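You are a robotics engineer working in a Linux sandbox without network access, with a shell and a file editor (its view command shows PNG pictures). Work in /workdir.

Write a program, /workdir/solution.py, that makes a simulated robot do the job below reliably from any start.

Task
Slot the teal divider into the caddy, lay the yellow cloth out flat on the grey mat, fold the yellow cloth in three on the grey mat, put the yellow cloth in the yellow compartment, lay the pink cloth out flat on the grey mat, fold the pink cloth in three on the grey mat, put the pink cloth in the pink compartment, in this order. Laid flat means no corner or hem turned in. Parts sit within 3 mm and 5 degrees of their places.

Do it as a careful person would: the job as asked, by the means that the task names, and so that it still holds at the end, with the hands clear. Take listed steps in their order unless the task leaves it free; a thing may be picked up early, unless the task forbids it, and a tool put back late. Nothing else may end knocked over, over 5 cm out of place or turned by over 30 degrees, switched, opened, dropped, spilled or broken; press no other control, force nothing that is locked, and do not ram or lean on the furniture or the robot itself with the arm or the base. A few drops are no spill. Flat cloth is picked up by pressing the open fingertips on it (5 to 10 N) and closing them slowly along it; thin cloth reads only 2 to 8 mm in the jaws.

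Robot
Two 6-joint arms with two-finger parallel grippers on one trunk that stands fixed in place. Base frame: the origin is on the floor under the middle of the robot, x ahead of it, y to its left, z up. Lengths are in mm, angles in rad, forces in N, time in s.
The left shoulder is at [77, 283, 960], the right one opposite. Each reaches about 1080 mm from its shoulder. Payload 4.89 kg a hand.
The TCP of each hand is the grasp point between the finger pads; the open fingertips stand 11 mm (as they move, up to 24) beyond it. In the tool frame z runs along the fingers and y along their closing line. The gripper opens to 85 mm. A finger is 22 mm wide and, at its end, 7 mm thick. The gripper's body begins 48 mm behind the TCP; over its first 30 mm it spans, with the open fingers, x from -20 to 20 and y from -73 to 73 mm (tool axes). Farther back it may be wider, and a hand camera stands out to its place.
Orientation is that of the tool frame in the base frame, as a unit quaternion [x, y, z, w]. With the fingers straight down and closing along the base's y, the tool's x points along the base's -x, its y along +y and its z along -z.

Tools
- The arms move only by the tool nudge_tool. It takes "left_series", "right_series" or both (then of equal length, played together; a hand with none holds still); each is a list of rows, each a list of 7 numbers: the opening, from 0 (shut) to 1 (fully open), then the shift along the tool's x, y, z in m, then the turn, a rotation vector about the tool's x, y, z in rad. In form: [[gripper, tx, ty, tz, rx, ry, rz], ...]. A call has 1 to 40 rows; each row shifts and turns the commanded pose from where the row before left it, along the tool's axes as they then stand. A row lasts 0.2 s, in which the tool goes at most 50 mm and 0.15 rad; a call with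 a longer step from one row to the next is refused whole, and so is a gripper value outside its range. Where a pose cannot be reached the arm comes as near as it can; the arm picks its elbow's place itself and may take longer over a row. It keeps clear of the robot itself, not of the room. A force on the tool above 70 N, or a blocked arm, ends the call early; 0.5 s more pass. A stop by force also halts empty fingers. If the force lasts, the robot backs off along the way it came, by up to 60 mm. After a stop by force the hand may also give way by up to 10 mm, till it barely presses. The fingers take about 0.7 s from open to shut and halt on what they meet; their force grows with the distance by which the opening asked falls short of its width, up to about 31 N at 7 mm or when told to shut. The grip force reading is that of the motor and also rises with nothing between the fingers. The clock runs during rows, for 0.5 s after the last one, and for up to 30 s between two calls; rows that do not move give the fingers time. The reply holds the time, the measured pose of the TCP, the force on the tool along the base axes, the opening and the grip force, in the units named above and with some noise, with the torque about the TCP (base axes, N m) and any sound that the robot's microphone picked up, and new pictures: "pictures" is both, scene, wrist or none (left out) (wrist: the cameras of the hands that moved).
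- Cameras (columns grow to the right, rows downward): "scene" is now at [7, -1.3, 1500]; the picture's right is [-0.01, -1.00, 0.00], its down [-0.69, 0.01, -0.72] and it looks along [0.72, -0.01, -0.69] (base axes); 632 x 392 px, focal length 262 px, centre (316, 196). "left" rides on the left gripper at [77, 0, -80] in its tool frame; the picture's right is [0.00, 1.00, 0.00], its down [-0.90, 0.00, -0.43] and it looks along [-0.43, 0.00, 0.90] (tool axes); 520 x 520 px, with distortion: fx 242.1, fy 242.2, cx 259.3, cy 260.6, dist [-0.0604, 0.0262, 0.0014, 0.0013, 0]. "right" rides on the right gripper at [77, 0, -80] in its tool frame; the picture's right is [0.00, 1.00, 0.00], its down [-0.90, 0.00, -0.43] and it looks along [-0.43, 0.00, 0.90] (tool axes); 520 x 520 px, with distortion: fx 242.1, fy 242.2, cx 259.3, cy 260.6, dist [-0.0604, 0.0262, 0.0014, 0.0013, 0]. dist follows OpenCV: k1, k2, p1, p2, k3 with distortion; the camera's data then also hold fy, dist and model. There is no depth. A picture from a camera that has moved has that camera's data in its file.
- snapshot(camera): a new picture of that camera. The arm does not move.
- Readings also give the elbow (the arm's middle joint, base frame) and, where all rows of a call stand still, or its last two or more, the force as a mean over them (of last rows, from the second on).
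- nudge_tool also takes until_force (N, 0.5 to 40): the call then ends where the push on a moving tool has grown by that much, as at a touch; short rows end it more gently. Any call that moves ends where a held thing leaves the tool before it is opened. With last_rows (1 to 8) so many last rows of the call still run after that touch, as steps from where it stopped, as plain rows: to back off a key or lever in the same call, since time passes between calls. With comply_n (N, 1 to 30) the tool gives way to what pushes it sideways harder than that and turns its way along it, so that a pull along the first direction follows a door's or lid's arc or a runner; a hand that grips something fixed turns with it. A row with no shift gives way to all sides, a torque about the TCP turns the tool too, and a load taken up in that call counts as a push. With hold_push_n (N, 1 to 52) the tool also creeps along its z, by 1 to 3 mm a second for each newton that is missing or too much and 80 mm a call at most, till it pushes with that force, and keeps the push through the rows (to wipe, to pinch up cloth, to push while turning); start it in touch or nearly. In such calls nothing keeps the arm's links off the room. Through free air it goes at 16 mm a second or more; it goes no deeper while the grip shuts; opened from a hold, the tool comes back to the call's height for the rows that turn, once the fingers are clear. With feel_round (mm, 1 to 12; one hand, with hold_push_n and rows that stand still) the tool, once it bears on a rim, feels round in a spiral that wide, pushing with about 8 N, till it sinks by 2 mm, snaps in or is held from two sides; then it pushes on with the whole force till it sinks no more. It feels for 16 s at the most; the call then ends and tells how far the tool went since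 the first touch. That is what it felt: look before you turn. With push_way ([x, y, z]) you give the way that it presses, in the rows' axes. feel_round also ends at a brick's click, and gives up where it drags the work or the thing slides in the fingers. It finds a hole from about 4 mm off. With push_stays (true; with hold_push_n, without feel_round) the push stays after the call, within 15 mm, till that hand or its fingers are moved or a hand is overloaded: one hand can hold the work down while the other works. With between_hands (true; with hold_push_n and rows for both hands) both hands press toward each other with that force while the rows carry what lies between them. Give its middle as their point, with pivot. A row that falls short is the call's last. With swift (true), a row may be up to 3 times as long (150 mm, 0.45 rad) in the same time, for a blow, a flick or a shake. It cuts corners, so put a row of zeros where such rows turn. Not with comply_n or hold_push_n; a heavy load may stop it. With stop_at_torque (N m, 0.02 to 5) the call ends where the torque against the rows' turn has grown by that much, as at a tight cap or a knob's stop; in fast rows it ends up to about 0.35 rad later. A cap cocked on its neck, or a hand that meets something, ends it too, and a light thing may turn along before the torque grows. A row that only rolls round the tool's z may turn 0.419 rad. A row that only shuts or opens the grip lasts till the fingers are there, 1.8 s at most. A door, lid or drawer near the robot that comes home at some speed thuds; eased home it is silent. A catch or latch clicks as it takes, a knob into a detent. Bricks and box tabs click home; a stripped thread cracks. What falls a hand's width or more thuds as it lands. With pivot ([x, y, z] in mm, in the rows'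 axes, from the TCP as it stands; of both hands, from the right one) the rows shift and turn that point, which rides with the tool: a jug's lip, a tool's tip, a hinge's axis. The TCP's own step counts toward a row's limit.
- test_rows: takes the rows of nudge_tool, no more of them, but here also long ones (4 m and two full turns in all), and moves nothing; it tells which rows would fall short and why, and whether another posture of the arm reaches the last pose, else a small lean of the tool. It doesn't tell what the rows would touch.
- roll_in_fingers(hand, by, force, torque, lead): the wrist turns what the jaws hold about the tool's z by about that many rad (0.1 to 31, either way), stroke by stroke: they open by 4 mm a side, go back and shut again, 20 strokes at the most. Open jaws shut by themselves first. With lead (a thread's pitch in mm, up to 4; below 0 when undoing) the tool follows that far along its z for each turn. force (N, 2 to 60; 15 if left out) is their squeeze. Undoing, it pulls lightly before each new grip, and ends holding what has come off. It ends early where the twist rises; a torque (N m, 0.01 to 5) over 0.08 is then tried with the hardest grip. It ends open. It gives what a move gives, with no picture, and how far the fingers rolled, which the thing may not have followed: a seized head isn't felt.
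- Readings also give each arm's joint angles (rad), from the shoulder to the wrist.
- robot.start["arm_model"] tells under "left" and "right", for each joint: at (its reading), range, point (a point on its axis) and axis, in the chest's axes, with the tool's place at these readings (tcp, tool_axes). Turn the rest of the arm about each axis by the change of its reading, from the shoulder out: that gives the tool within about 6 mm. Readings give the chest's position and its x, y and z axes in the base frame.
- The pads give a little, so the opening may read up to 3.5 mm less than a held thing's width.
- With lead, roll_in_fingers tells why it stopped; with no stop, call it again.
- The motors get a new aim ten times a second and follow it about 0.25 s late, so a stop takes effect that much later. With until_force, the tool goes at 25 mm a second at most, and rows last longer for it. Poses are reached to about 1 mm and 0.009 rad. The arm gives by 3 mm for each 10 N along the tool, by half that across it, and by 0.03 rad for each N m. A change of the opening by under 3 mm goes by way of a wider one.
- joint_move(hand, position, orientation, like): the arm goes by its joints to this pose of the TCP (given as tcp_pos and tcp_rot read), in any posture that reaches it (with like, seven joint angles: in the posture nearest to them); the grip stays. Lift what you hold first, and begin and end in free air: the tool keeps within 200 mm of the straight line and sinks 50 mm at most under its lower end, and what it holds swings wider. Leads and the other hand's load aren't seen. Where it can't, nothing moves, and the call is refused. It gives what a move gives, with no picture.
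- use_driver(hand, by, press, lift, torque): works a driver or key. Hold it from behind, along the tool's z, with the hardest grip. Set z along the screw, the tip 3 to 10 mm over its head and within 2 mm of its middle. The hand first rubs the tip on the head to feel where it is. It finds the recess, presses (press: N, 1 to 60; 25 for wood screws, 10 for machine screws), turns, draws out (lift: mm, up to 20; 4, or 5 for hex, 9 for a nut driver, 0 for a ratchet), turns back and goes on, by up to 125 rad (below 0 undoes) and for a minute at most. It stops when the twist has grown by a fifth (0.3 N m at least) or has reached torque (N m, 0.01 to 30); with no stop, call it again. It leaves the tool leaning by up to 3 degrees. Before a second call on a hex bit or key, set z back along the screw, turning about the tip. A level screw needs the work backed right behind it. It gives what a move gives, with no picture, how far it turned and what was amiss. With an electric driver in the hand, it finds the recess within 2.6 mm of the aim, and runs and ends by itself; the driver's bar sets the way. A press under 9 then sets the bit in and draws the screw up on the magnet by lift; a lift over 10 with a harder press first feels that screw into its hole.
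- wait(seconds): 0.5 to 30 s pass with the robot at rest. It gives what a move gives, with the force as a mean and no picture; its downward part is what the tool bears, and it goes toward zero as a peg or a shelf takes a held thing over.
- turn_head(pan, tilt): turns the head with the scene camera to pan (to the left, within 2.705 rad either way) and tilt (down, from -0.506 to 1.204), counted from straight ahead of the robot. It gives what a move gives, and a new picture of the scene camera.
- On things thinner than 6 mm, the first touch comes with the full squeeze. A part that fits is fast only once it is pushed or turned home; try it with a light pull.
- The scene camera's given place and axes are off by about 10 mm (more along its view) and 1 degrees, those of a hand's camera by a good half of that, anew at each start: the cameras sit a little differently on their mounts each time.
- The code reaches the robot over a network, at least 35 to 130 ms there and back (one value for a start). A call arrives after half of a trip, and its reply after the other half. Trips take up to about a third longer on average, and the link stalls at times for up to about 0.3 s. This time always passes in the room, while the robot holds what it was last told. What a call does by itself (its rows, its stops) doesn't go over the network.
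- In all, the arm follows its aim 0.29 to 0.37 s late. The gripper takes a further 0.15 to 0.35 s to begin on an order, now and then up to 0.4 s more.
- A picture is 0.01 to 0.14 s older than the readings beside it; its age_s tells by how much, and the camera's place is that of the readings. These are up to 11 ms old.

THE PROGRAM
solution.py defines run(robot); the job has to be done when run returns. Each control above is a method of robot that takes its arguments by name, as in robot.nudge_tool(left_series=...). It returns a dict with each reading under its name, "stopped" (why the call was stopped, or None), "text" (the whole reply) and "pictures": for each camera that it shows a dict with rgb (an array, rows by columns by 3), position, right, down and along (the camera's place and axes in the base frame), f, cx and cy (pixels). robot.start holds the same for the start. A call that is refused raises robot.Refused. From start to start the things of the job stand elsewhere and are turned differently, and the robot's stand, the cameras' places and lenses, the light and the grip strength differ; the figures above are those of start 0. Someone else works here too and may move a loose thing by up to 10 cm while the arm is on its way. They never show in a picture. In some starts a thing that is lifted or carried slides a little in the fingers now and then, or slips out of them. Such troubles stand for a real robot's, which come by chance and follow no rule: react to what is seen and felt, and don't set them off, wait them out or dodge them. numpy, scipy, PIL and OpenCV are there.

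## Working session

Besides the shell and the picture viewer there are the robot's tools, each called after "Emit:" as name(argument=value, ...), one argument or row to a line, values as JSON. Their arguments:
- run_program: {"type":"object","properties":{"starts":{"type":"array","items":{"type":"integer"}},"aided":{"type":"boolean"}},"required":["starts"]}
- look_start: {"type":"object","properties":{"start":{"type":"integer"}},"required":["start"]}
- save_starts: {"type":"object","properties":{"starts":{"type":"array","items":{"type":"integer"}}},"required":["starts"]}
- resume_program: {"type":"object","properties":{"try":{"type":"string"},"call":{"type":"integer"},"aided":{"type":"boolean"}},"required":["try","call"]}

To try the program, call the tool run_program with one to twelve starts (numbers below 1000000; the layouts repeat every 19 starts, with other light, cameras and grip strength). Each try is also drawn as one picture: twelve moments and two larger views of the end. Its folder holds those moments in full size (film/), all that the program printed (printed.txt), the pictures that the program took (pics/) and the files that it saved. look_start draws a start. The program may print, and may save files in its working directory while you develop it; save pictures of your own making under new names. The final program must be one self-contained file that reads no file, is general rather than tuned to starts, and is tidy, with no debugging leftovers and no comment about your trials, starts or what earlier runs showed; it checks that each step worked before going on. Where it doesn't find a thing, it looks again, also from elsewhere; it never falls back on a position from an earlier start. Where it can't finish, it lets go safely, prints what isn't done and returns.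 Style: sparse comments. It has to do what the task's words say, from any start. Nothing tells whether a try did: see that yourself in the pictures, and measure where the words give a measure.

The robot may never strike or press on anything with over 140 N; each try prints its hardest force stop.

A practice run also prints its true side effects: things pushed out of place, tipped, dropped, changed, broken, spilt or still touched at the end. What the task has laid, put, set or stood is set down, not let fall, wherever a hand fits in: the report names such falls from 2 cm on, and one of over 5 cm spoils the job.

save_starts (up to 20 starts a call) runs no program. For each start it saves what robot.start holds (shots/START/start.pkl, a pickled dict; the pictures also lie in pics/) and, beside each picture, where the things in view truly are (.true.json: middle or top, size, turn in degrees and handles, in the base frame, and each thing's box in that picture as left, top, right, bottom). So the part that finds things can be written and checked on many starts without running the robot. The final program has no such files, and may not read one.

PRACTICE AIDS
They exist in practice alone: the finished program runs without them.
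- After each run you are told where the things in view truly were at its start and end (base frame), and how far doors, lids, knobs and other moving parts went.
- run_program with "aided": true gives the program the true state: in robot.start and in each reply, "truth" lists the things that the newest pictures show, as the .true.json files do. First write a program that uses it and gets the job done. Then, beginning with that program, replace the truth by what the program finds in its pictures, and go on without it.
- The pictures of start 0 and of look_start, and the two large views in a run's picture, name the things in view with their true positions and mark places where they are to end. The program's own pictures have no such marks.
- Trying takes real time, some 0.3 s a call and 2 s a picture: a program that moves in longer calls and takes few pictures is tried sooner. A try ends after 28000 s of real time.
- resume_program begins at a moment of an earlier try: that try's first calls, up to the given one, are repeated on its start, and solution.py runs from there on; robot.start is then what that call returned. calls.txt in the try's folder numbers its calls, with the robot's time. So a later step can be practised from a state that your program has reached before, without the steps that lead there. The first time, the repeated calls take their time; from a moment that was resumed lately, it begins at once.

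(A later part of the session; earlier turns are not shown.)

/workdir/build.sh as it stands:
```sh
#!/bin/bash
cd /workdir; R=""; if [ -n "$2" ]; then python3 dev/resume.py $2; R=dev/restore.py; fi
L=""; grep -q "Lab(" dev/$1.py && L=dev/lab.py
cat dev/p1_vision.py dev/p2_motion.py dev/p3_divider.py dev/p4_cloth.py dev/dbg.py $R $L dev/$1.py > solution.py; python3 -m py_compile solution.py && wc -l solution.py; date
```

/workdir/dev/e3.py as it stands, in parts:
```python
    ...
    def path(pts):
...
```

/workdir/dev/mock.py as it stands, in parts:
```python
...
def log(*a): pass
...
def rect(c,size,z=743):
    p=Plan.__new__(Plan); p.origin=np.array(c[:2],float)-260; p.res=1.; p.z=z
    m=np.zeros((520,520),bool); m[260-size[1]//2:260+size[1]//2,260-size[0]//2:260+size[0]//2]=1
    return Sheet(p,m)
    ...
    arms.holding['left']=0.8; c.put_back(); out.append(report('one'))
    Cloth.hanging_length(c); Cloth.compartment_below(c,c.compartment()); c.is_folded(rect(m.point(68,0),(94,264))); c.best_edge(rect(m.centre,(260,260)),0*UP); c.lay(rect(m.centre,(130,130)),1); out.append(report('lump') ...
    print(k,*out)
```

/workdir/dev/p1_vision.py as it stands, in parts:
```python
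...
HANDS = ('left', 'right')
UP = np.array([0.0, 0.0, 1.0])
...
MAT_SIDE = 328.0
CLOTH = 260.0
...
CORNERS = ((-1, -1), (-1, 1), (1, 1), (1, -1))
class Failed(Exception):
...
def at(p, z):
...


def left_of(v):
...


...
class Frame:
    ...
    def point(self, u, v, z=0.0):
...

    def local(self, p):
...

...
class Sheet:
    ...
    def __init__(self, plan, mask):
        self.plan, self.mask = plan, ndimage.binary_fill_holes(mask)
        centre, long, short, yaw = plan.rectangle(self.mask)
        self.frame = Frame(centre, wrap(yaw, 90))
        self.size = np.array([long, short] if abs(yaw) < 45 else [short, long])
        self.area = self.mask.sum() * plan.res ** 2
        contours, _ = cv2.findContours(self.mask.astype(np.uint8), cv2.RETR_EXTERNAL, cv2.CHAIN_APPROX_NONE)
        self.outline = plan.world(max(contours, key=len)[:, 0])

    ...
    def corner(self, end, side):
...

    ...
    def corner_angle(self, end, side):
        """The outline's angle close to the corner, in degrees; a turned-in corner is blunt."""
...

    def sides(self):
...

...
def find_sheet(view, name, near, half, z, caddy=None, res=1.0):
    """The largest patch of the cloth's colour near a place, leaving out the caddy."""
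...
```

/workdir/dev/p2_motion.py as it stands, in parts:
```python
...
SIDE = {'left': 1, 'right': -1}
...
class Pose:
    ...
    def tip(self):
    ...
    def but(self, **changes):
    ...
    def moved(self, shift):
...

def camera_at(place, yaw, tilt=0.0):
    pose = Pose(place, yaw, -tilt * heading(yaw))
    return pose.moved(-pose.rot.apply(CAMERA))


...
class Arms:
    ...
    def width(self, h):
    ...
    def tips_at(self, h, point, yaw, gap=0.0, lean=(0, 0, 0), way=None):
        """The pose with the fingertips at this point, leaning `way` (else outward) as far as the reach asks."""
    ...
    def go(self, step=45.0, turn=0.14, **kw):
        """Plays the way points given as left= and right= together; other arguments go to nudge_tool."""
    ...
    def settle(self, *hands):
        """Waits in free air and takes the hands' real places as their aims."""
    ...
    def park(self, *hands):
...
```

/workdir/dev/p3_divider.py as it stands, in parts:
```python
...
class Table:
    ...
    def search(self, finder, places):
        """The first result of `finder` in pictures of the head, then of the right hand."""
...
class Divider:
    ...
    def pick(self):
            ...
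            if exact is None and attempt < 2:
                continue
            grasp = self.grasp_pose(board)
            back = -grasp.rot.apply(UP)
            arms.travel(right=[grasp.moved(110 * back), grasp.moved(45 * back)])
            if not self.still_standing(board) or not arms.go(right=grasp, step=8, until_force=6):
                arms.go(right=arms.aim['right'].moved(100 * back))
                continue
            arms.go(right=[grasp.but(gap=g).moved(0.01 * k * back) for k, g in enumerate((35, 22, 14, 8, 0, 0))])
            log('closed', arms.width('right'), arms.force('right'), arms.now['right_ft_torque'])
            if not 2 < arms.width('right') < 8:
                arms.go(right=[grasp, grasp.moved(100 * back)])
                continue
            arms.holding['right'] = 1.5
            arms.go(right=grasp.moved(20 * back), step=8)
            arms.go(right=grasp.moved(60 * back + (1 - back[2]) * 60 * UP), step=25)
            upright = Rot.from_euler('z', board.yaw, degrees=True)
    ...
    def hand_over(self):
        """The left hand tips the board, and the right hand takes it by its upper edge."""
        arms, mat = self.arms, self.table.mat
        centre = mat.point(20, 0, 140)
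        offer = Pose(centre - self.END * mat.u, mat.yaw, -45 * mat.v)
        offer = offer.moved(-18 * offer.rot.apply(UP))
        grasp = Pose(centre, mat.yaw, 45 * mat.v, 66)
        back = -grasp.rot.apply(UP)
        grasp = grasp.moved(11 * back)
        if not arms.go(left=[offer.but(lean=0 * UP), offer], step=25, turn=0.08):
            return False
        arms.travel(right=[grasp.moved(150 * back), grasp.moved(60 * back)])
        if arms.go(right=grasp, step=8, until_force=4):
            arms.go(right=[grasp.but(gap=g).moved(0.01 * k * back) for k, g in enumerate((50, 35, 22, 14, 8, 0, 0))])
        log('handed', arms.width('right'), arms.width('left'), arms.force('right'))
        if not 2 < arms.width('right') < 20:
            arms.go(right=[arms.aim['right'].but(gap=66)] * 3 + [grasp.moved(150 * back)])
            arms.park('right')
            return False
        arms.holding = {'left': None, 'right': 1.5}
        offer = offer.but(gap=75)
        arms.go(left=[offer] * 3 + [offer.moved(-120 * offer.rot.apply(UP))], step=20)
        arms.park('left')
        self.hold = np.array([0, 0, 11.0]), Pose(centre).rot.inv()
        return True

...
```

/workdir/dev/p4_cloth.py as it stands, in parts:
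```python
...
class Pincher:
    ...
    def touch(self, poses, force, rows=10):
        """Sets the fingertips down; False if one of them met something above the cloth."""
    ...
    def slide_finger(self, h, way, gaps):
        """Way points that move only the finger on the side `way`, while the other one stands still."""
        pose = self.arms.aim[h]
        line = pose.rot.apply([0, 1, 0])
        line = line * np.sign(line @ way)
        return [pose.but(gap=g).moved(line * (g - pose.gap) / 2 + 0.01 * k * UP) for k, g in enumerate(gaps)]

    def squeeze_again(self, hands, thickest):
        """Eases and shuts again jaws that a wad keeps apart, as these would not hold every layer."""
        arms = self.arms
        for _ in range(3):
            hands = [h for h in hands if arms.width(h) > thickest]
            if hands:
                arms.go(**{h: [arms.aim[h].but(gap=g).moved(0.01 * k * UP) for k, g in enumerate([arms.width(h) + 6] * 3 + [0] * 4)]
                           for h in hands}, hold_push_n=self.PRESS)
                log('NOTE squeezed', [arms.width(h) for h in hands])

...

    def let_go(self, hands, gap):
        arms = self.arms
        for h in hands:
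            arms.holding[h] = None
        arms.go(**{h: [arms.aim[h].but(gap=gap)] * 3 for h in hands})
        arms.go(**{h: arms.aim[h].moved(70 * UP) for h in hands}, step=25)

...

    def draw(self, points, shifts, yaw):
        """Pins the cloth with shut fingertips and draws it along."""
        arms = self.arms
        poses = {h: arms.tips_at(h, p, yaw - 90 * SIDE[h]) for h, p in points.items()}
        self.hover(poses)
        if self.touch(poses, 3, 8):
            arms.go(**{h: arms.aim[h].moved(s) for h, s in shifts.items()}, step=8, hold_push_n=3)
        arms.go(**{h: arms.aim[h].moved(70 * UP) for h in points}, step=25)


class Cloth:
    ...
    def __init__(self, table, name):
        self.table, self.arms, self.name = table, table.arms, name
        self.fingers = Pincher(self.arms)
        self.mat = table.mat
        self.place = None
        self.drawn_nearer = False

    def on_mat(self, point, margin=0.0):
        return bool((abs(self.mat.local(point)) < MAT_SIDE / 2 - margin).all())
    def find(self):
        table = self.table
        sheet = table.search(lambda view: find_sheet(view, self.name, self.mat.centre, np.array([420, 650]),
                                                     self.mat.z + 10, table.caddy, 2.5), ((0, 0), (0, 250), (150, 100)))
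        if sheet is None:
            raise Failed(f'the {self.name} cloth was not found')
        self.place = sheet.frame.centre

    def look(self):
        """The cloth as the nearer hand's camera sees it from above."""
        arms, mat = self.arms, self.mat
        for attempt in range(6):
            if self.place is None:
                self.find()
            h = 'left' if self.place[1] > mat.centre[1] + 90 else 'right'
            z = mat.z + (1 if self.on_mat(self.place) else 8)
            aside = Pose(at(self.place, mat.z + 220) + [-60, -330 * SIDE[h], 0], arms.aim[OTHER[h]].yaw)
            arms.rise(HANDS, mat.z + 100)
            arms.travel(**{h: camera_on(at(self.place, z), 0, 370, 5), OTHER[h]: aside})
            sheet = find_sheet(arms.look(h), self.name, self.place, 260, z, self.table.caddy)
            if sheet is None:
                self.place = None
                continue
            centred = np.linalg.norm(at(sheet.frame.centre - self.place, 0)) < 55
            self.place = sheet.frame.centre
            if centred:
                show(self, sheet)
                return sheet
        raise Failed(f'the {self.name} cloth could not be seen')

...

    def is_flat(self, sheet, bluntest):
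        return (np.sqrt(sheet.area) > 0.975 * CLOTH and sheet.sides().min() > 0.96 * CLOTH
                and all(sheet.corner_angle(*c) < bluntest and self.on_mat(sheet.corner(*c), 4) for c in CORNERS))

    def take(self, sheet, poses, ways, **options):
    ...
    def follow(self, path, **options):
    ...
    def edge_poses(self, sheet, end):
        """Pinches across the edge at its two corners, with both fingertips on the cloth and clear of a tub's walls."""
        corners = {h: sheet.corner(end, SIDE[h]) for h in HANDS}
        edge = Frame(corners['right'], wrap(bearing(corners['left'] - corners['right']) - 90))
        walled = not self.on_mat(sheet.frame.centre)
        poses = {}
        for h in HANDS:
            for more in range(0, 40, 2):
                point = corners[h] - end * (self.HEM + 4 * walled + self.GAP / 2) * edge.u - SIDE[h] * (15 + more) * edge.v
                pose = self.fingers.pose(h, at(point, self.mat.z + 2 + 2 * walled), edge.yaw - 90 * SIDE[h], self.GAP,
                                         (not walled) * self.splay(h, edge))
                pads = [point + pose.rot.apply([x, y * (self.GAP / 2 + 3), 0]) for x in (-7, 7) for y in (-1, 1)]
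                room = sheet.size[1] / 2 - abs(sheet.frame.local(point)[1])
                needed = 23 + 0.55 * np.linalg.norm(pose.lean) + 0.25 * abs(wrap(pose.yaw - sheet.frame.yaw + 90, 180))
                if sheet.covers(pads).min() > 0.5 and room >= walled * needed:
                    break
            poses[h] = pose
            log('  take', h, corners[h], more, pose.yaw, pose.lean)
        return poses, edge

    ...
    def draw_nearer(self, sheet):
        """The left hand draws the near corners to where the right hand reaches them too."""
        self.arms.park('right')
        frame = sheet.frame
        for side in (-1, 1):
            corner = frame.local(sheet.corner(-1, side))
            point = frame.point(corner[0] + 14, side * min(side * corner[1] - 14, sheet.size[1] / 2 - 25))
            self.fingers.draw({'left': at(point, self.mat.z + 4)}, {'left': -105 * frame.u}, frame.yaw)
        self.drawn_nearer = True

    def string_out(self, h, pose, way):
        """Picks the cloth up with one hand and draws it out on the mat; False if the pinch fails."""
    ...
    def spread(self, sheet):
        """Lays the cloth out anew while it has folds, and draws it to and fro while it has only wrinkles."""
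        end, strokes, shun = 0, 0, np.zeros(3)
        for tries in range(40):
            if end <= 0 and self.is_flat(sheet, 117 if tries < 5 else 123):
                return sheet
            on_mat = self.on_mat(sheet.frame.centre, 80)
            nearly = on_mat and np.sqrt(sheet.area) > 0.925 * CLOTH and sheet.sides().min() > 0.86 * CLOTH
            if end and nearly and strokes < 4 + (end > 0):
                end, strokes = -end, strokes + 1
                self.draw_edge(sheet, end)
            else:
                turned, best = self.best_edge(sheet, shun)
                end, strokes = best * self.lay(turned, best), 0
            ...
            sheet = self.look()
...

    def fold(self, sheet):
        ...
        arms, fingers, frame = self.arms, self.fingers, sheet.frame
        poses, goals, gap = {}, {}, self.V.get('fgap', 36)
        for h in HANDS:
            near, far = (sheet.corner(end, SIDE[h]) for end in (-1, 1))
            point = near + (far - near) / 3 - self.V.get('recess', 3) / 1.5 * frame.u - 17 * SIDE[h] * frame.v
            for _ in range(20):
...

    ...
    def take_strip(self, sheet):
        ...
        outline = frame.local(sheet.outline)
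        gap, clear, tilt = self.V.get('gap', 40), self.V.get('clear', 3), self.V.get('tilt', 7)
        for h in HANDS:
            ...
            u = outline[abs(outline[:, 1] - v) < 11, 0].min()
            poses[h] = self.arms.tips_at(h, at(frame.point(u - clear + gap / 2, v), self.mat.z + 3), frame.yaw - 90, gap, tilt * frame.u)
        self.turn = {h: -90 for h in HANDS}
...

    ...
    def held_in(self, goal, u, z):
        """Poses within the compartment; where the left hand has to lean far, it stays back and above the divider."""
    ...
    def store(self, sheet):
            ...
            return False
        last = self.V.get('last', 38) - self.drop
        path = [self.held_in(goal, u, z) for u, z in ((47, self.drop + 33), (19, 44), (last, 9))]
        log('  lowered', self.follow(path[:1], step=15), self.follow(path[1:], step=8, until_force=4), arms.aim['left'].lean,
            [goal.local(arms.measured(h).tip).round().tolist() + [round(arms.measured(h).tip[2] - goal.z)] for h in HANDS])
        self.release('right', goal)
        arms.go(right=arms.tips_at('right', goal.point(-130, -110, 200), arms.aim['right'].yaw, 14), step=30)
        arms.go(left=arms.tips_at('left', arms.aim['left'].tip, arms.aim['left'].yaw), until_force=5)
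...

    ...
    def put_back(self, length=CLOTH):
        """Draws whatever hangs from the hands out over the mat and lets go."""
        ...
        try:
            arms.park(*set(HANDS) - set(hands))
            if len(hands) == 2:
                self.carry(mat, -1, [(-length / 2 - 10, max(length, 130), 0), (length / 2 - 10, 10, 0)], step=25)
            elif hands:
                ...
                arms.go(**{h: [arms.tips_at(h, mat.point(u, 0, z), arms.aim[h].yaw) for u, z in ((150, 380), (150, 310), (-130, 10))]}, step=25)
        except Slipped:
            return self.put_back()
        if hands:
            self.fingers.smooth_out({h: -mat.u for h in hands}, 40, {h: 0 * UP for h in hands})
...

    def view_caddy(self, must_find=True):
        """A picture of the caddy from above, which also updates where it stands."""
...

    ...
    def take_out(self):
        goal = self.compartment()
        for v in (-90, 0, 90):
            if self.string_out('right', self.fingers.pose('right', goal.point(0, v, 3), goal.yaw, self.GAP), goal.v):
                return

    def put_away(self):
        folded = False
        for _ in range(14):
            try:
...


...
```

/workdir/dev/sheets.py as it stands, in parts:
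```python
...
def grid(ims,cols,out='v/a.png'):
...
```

```bash
cd /workdir; cp dev/p4_cloth.py dev/p4_033.py; python3 - <<'E'
import re
p='dev/p4_cloth.py'; s=open(p).read()
def rep(a,b,cnt=1):
    global s
    assert s.count(a)==cnt,(a,s.count(a))
    s=s.replace(a,b)

a=s.index('    def squeeze_again'); b=s.index('    def let_go')
s=s[:a]+'''    def gather(self, ways):
        """Shuts the pressing jaws from the side `ways`."""
        paths = {h: self.slide_finger(h, way, [*np.arange(self.arms.aim[h].gap - 4, 0, -4), 0, 0, 0]) for h, way in ways.items()}
        self.arms.go(**paths, hold_push_n=self.PRESS)

    def regather(self, ways):
        """Lets go and gathers anew a little aside."""
        arms = self.arms
        eased = {h: arms.aim[h].but(gap=20) for h in ways}
        anew = {h: eased[h].but(gap=32).moved(3 * UP + 8 * way - 10 * SIDE[h] * left_of(way)) for h, way in ways.items()}
        arms.go(**{h: gripping(p, [20] * 3) + [p.moved(30 * UP)] for h, p in eased.items()}, step=10)
        arms.go(**{h: [p.moved(25 * UP)] * 3 for h, p in anew.items()})
        self.touch(anew, self.PRESS)
        self.gather(ways)

    def rock(self, ways):
        """Eases the jaws and tips them before they shut again, which lets the layers settle."""
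        arms, paths = self.arms, {}
        for h, way in ways.items():
            pose, gap = arms.aim[h], arms.width(h) + 6
            tipped = arms.tips_at(h, pose.tip + 2 * UP, pose.yaw, 0, pose.lean + 25 * way)
            paths[h] = gripping(pose, [gap] * 3) + gripping(tipped, [gap] + [0] * 5) + [pose]
        arms.go(**paths)

    def squeeze(self, ways):
        self.arms.go(**{h: gripping(self.arms.aim[h], [0] * 6) for h in ways})

    def pinch(self, poses, ways, thickest=np.inf):
        """Takes up the cloth under the fingertips; a hand that misses tries further in."""
        arms, todo = self.arms, dict(poses)
        for _ in range(3):
            if not self.touch(todo, self.PRESS):
                break
            self.gather({h: ways[h] for h in todo})
            log('  shut', [(h, arms.width(h)) for h in todo])
            for remedy in (self.squeeze, self.regather, self.squeeze, self.rock, self.rock):
                wads = {h: ways[h] for h in todo if arms.width(h) > thickest}  # jaws kept apart don't hold every layer
                if wads:
                    remedy(wads)
                    log('NOTE', remedy.__name__, [arms.width(h) for h in wads])
            arms.go(**{h: arms.aim[h].moved(10 * UP) for h in todo}, step=10)
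            log('  pinched', [(h, arms.width(h)) for h in todo])
            todo = {h: p.moved(-5 * ways[h]) for h, p in todo.items() if arms.width(h) < self.HELD + 0.5}
            if not todo:
                for h in poses:
                    arms.holding[h] = self.HELD
                return True
            arms.go(**{h: [p.moved(16 * UP)] * 3 for h, p in todo.items()})
        self.let_go(poses, 40)
        return False

'''+s[b:]
rep('''arms.aim[h].moved(s) for h, s in shifts.items()}, step=8, hold_push_n=3)''','''arms.aim[h].moved(s) for h, s in shifts.items()}, step=8, hold_push_n=3, **guard)''')
rep('def draw(self, points, shifts, yaw):','def draw(self, points, shifts, yaw, **guard):')
rep("{'left': -105 * frame.u}, frame.yaw)","{'left': -105 * frame.u}, frame.yaw, until_force=15)")
rep("    V = {}\n","")
rep("        self.drawn_nearer = False\n","        self.drawn_nearer = False\n        self.lifts = 0\n")
rep('''        sheet = table.search(lambda view: find_sheet(view, self.name, self.mat.centre, np.array([420, 650]),
                                                     self.mat.z + 10, table.caddy, 2.5), ((0, 0), (0, 250), (150, 100)))
        if sheet is None:
            raise Failed(f'the {self.name} cloth was not found')
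        self.place = sheet.frame.centre
''','''        sheet = table.search(lambda view: find_sheet(view, self.name, self.mat.centre, np.array([420, 650]),
                                                     self.mat.z + 10, table.caddy, 2.5), ((0, 0), (0, 250), (150, 100)))
        if sheet is not None:
            self.place = sheet.middle
        elif not (self.lifts and self.take_out()):
            raise Failed(f'the {self.name} cloth was not found')
''')
rep('''            if self.place is None:
                self.find()
            h =''','''            while self.place is None:
                self.find()
            h =''')
rep('''            centred = np.linalg.norm(at(sheet.frame.centre - self.place, 0)) < 55
            self.place = sheet.frame.centre
''','''            centred = np.linalg.norm(at(sheet.middle - self.place, 0)) < 55 + 15 * attempt
            self.place = sheet.middle
''')
rep('''    def is_flat(self, sheet, bluntest):
        return (np.sqrt(sheet.area) > 0.975 * CLOTH and sheet.sides().min() > 0.96 * CLOTH
                and all(sheet.corner_angle(*c) < bluntest and self.on_mat(sheet.corner(*c), 4) for c in CORNERS))
''','''    def is_flat(self, sheet, slack):
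        """Slack, from 0 to 1, allows for the creases that much handling leaves."""
        return (np.sqrt(sheet.area) > (0.975 - 0.012 * slack) * CLOTH and sheet.sides().min() > (0.96 - 0.01 * slack) * CLOTH
                and all(sheet.corner_angle(*c) < 116 + 9 * slack and self.on_mat(sheet.corner(*c), 4) for c in CORNERS))
''')
rep("self.is_flat(sheet, 117 if tries < 5 else 123)","self.is_flat(sheet, min(tries / 12, 1))")
s=s.replace('self.on_mat(sheet.frame.centre','self.on_mat(sheet.middle')
rep("poses, goals, gap = {}, {}, self.V.get('fgap', 36)","poses, goals, gap = {}, {}, 36")
rep("self.V.get('recess', 3) / 1.5 * frame.u","2 * frame.u")
rep("gap, clear, tilt = self.V.get('gap', 40), self.V.get('clear', 3), self.V.get('tilt', 7)","gap, clear = (37, 41, 34)[self.lifts % 3], 3\n        self.lifts += 1")
rep("gap, tilt * frame.u)","gap, 7 * frame.u)")
rep("last = self.V.get('last', 38) - self.drop\n        path = [self.held_in(goal, u, z) for u, z in ((47, self.drop + 33), (19, 44), (last, 9))]",
    "path = [self.held_in(goal, u, z) for u, z in ((47, self.drop + 33), (19, 44), (38 - self.drop, 9))]")
rep("""        log('  lowered', self.follow(path[:1], step=15), self.follow(path[1:], step=8, until_force=4), arms.aim['left'].lean,
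""","""        self.follow(path[:1], step=15)
        self.follow(path[1:], step=8, until_force=4)
        log('  lowered', arms.aim['left'].lean,
""")
rep('''            arms.park(*set(HANDS) - set(hands))
            if len(hands) == 2:
''','''            arms.park(*set(HANDS) - set(hands))
            if len(hands) == 2:
''')
rep('''    def view_caddy(self''','''    def recover(self):
        """After a slip, the other hand sets its corner down again, or else lays out what it has lifted."""
        arms, mat = self.arms, self.mat
        low = [h for h in HANDS if arms.holding[h] is not None and arms.aim[h].tip[2] < mat.z + 75
               and mat.local(arms.aim[h].tip)[1] > -MAT_SIDE / 2]
        if low:
            log('NOTE set down')
            arms.holding = {h: None for h in HANDS}
            arms.go(**{h: arms.aim[h].moved((mat.z + 12 - arms.aim[h].tip[2]) * UP) for h in low}, step=10, until_force=3)
            self.fingers.let_go(low, 24)
        else:
            self.put_back()

    def view_caddy(self''')
rep('''        for v in (-90, 0, 90):
            if self.string_out('right', self.fingers.pose('right', goal.point(0, v, 3), goal.yaw, self.GAP), goal.v):
                return
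''','''        return any(self.string_out('right', self.fingers.pose('right', goal.point(0, v, 3), goal.yaw, self.GAP), goal.v)
                   for v in (-90, 0, 90))
''')
rep("for _ in range(14):","for _ in range(30):")
rep('''            except Slipped:
                self.put_back()
        raise''','''            except Slipped:
                self.recover()
        raise''')
rep("return [pose.but(gap=g).moved(line * (g - pose.gap) / 2 + 0.01 * k * UP) for k, g in enumerate(gaps)]",
    "return [p.moved(line * (p.gap - pose.gap) / 2) for p in gripping(pose, gaps)]")
open(p,'w').write(s)

p='dev/p2_motion.py'; s=open(p).read()
rep('''def camera_at(''','''def gripping(pose, gaps):
    """Way points that change the opening row by row; the slight shift keeps each row at its usual length."""
    return [pose.but(gap=gap).moved(0.01 * k * UP) for k, gap in enumerate(gaps)]


def camera_at(''')
open(p,'w').write(s)

p='dev/p3_divider.py'; s=open(p).read()
rep("[grasp.but(gap=g).moved(0.01 * k * back) for k, g in enumerate((35, 22, 14, 8, 0, 0))]","gripping(grasp, (35, 22, 14, 8, 0, 0))")
rep("[grasp.but(gap=g).moved(0.01 * k * back) for k, g in enumerate((50, 35, 22, 14, 8, 0, 0))]","gripping(grasp, (50, 35, 22, 14, 8, 0, 0))")
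open(p,'w').write(s)

p='dev/p1_vision.py'; s=open(p).read()
rep("        self.area = self.mask.sum() * plan.res ** 2\n","        self.area = self.mask.sum() * plan.res ** 2\n        self.middle = plan.grid[self.mask].mean(0)\n")
open(p,'w').write(s)
E
sed -i 's/p.res=1.; p.z=z$/p.res=1.; p.z=z; p.grid=p.world(np.stack(np.meshgrid(np.arange(520),np.arange(520)),-1))/; s/c.is_flat(rect(m.centre,(260,260)),112)/c.is_flat(rect(m.centre,(260,260)),1); arms.holding["left"]=0.8; c.recover(); c.take_out(); f=c.fingers; c.take_strip(rect(m.point(68,0),(94,264))); W={h:-m.u for h in HANDS}; arms.holding={h:None for h in HANDS}; r.rec=[]; f.squeeze(W); f.regather(W); f.rock(W); out.append(report("rem")); arms.holding["left"]=0.8; c.recover()/' dev/mock.py
./build.sh e0; python3 dev/mock.py 0 2 4 12 15 17
```

```text
1693 solution.py
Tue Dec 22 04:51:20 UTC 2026
0 lay: clr 43 reach 8 wx 128 | store: clr 77 reach 3 wx 123 | lay: clr 395 reach 144 wx 39 | relay: clr 145 reach 4 wx 147 | side-90,1: clr 41 reach 9 wx 128 | side90,1: clr 79 reach 8 wx 128 | fold: clr 141 reach 10 wx 157 | store: clr 77 reach 6 wx 148 | back: clr 77 reach 11 wx 117 | one: clr 79 reach 16 wx 47 | lump: clr 315 reach 11 wx 47 | rem: clr 77 reach 9 wx 142 |
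2 lay: clr 55 reach -13 wx 128 | store: clr 77 reach -9 wx 123 | lay: clr 68 reach -2 wx 161 | relay: clr 145 reach -18 wx 161 | side-90,-1: clr 66 reach 2 wx 161 | side-90,1: clr 60 reach -15 wx 128 | side90,1: clr 59 reach -13 wx 128 | fold: clr 141 reach 9 wx 184 | store: clr 77 reach 4 wx 166 | back: clr 77 reach 9 wx 117 | one: clr 79 reach 10 wx 18 | lump: clr 224 reach 10 wx 37 | rem: clr 77 reach 8 wx 142 |
4 lay: clr 54 reach 81 wx 128 | store: clr 63 reach 15 wx 123 | lay: clr 55 reach 17 wx 205 | relay: clr 145 reach 36 wx 205 | side-90,1: clr 88 reach 12 wx 128 | side90,1: clr 80 reach 105 wx 128 | fold: clr 141 reach 10 wx 283 | store: clr 77 reach 6 wx 273 | back: clr 77 reach 50 wx 117 | one: clr 79 reach 11 wx 127 | lump: clr 244 reach 11 wx 127 | rem: clr 77 reach 125 wx 142 |
12 lay: clr 31('w2', 'w2', 66, 128) reach 9 wx 128 | store: clr 59 reach 45 wx 122 | lay: clr 395 reach 174 wx 71 | relay: clr 145 reach 10 wx 191 | side-90,1: clr 62 reach 20 wx 128 | side90,1: clr 66 reach 9 wx 128 | fold: clr 141 reach 8 wx 219 | store: clr 77 reach 9 wx 200 | back: clr 77 reach 42 wx 117 | one: clr 79 reach 9 wx 116 | lump: clr 367 reach 9 wx 116 | rem: clr 77 reach 36 wx 142 |
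15 lay: clr 47 reach 9 wx 128 | store: clr 59 reach 88 wx 123 | lay: clr 392 reach 258 wx 35 | relay: clr 145 reach 11 wx 205 | side-90,1: clr 63 reach 58 wx 128 | side90,1: clr 116 reach 11 wx 128 | fold: clr 141 reach 10 wx 260 | store: clr 74 reach 10 wx 242 | back: clr 77 reach 85 wx 117 | one: clr 79 reach 9 wx 150 | lump: clr 360 reach 9 wx 150 | rem: clr 77 reach 81 wx 142 |
17 lay: clr 45 reach 9 wx 128 | store: clr 73 reach 11 wx 123 | lay: clr 395 reach 146 wx 38 | relay: clr 145 reach 4 wx 147 | side-90,1: clr 60 reach 8 wx 128 | side90,1: clr 49 reach 8 wx 128 | fold: clr 141 reach 8 wx 157 | store: clr 77 reach 7 wx 148 | back: clr 77 reach 18 wx 117 | one: clr 79 reach 9 wx 67 | lump: clr 360 reach 9 wx 68 | rem: clr 77 reach 9 wx 142 |
```

```bash
cd /workdir; python3 - <<'E'
p='dev/p4_cloth.py'; s=open(p).read()
def rep(a,b,cnt=1):
    global s
    assert s.count(a)==cnt,(a,s.count(a))
    s=s.replace(a,b)
rep('''        if sheet is not None:
            self.place = sheet.middle
        elif not (self.lifts and self.take_out()):
            raise Failed(f'the {self.name} cloth was not found')
''','''        if sheet is None and not (self.lifts and self.take_out()):
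            raise Failed(f'the {self.name} cloth was not found')
        self.place = sheet.middle if sheet else self.mat.centre
''')
rep("while self.place is None:","if self.place is None:")
open(p,'w').write(s)
E
./build.sh e0; python3 dev/mock.py 0 | cut -c1-100
```

```text
1692 solution.py
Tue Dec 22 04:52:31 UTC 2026
0 lay: clr 43 reach 8 wx 128 | store: clr 77 reach 3 wx 123 | lay: clr 395 reach 144 wx 39 | relay: 
```

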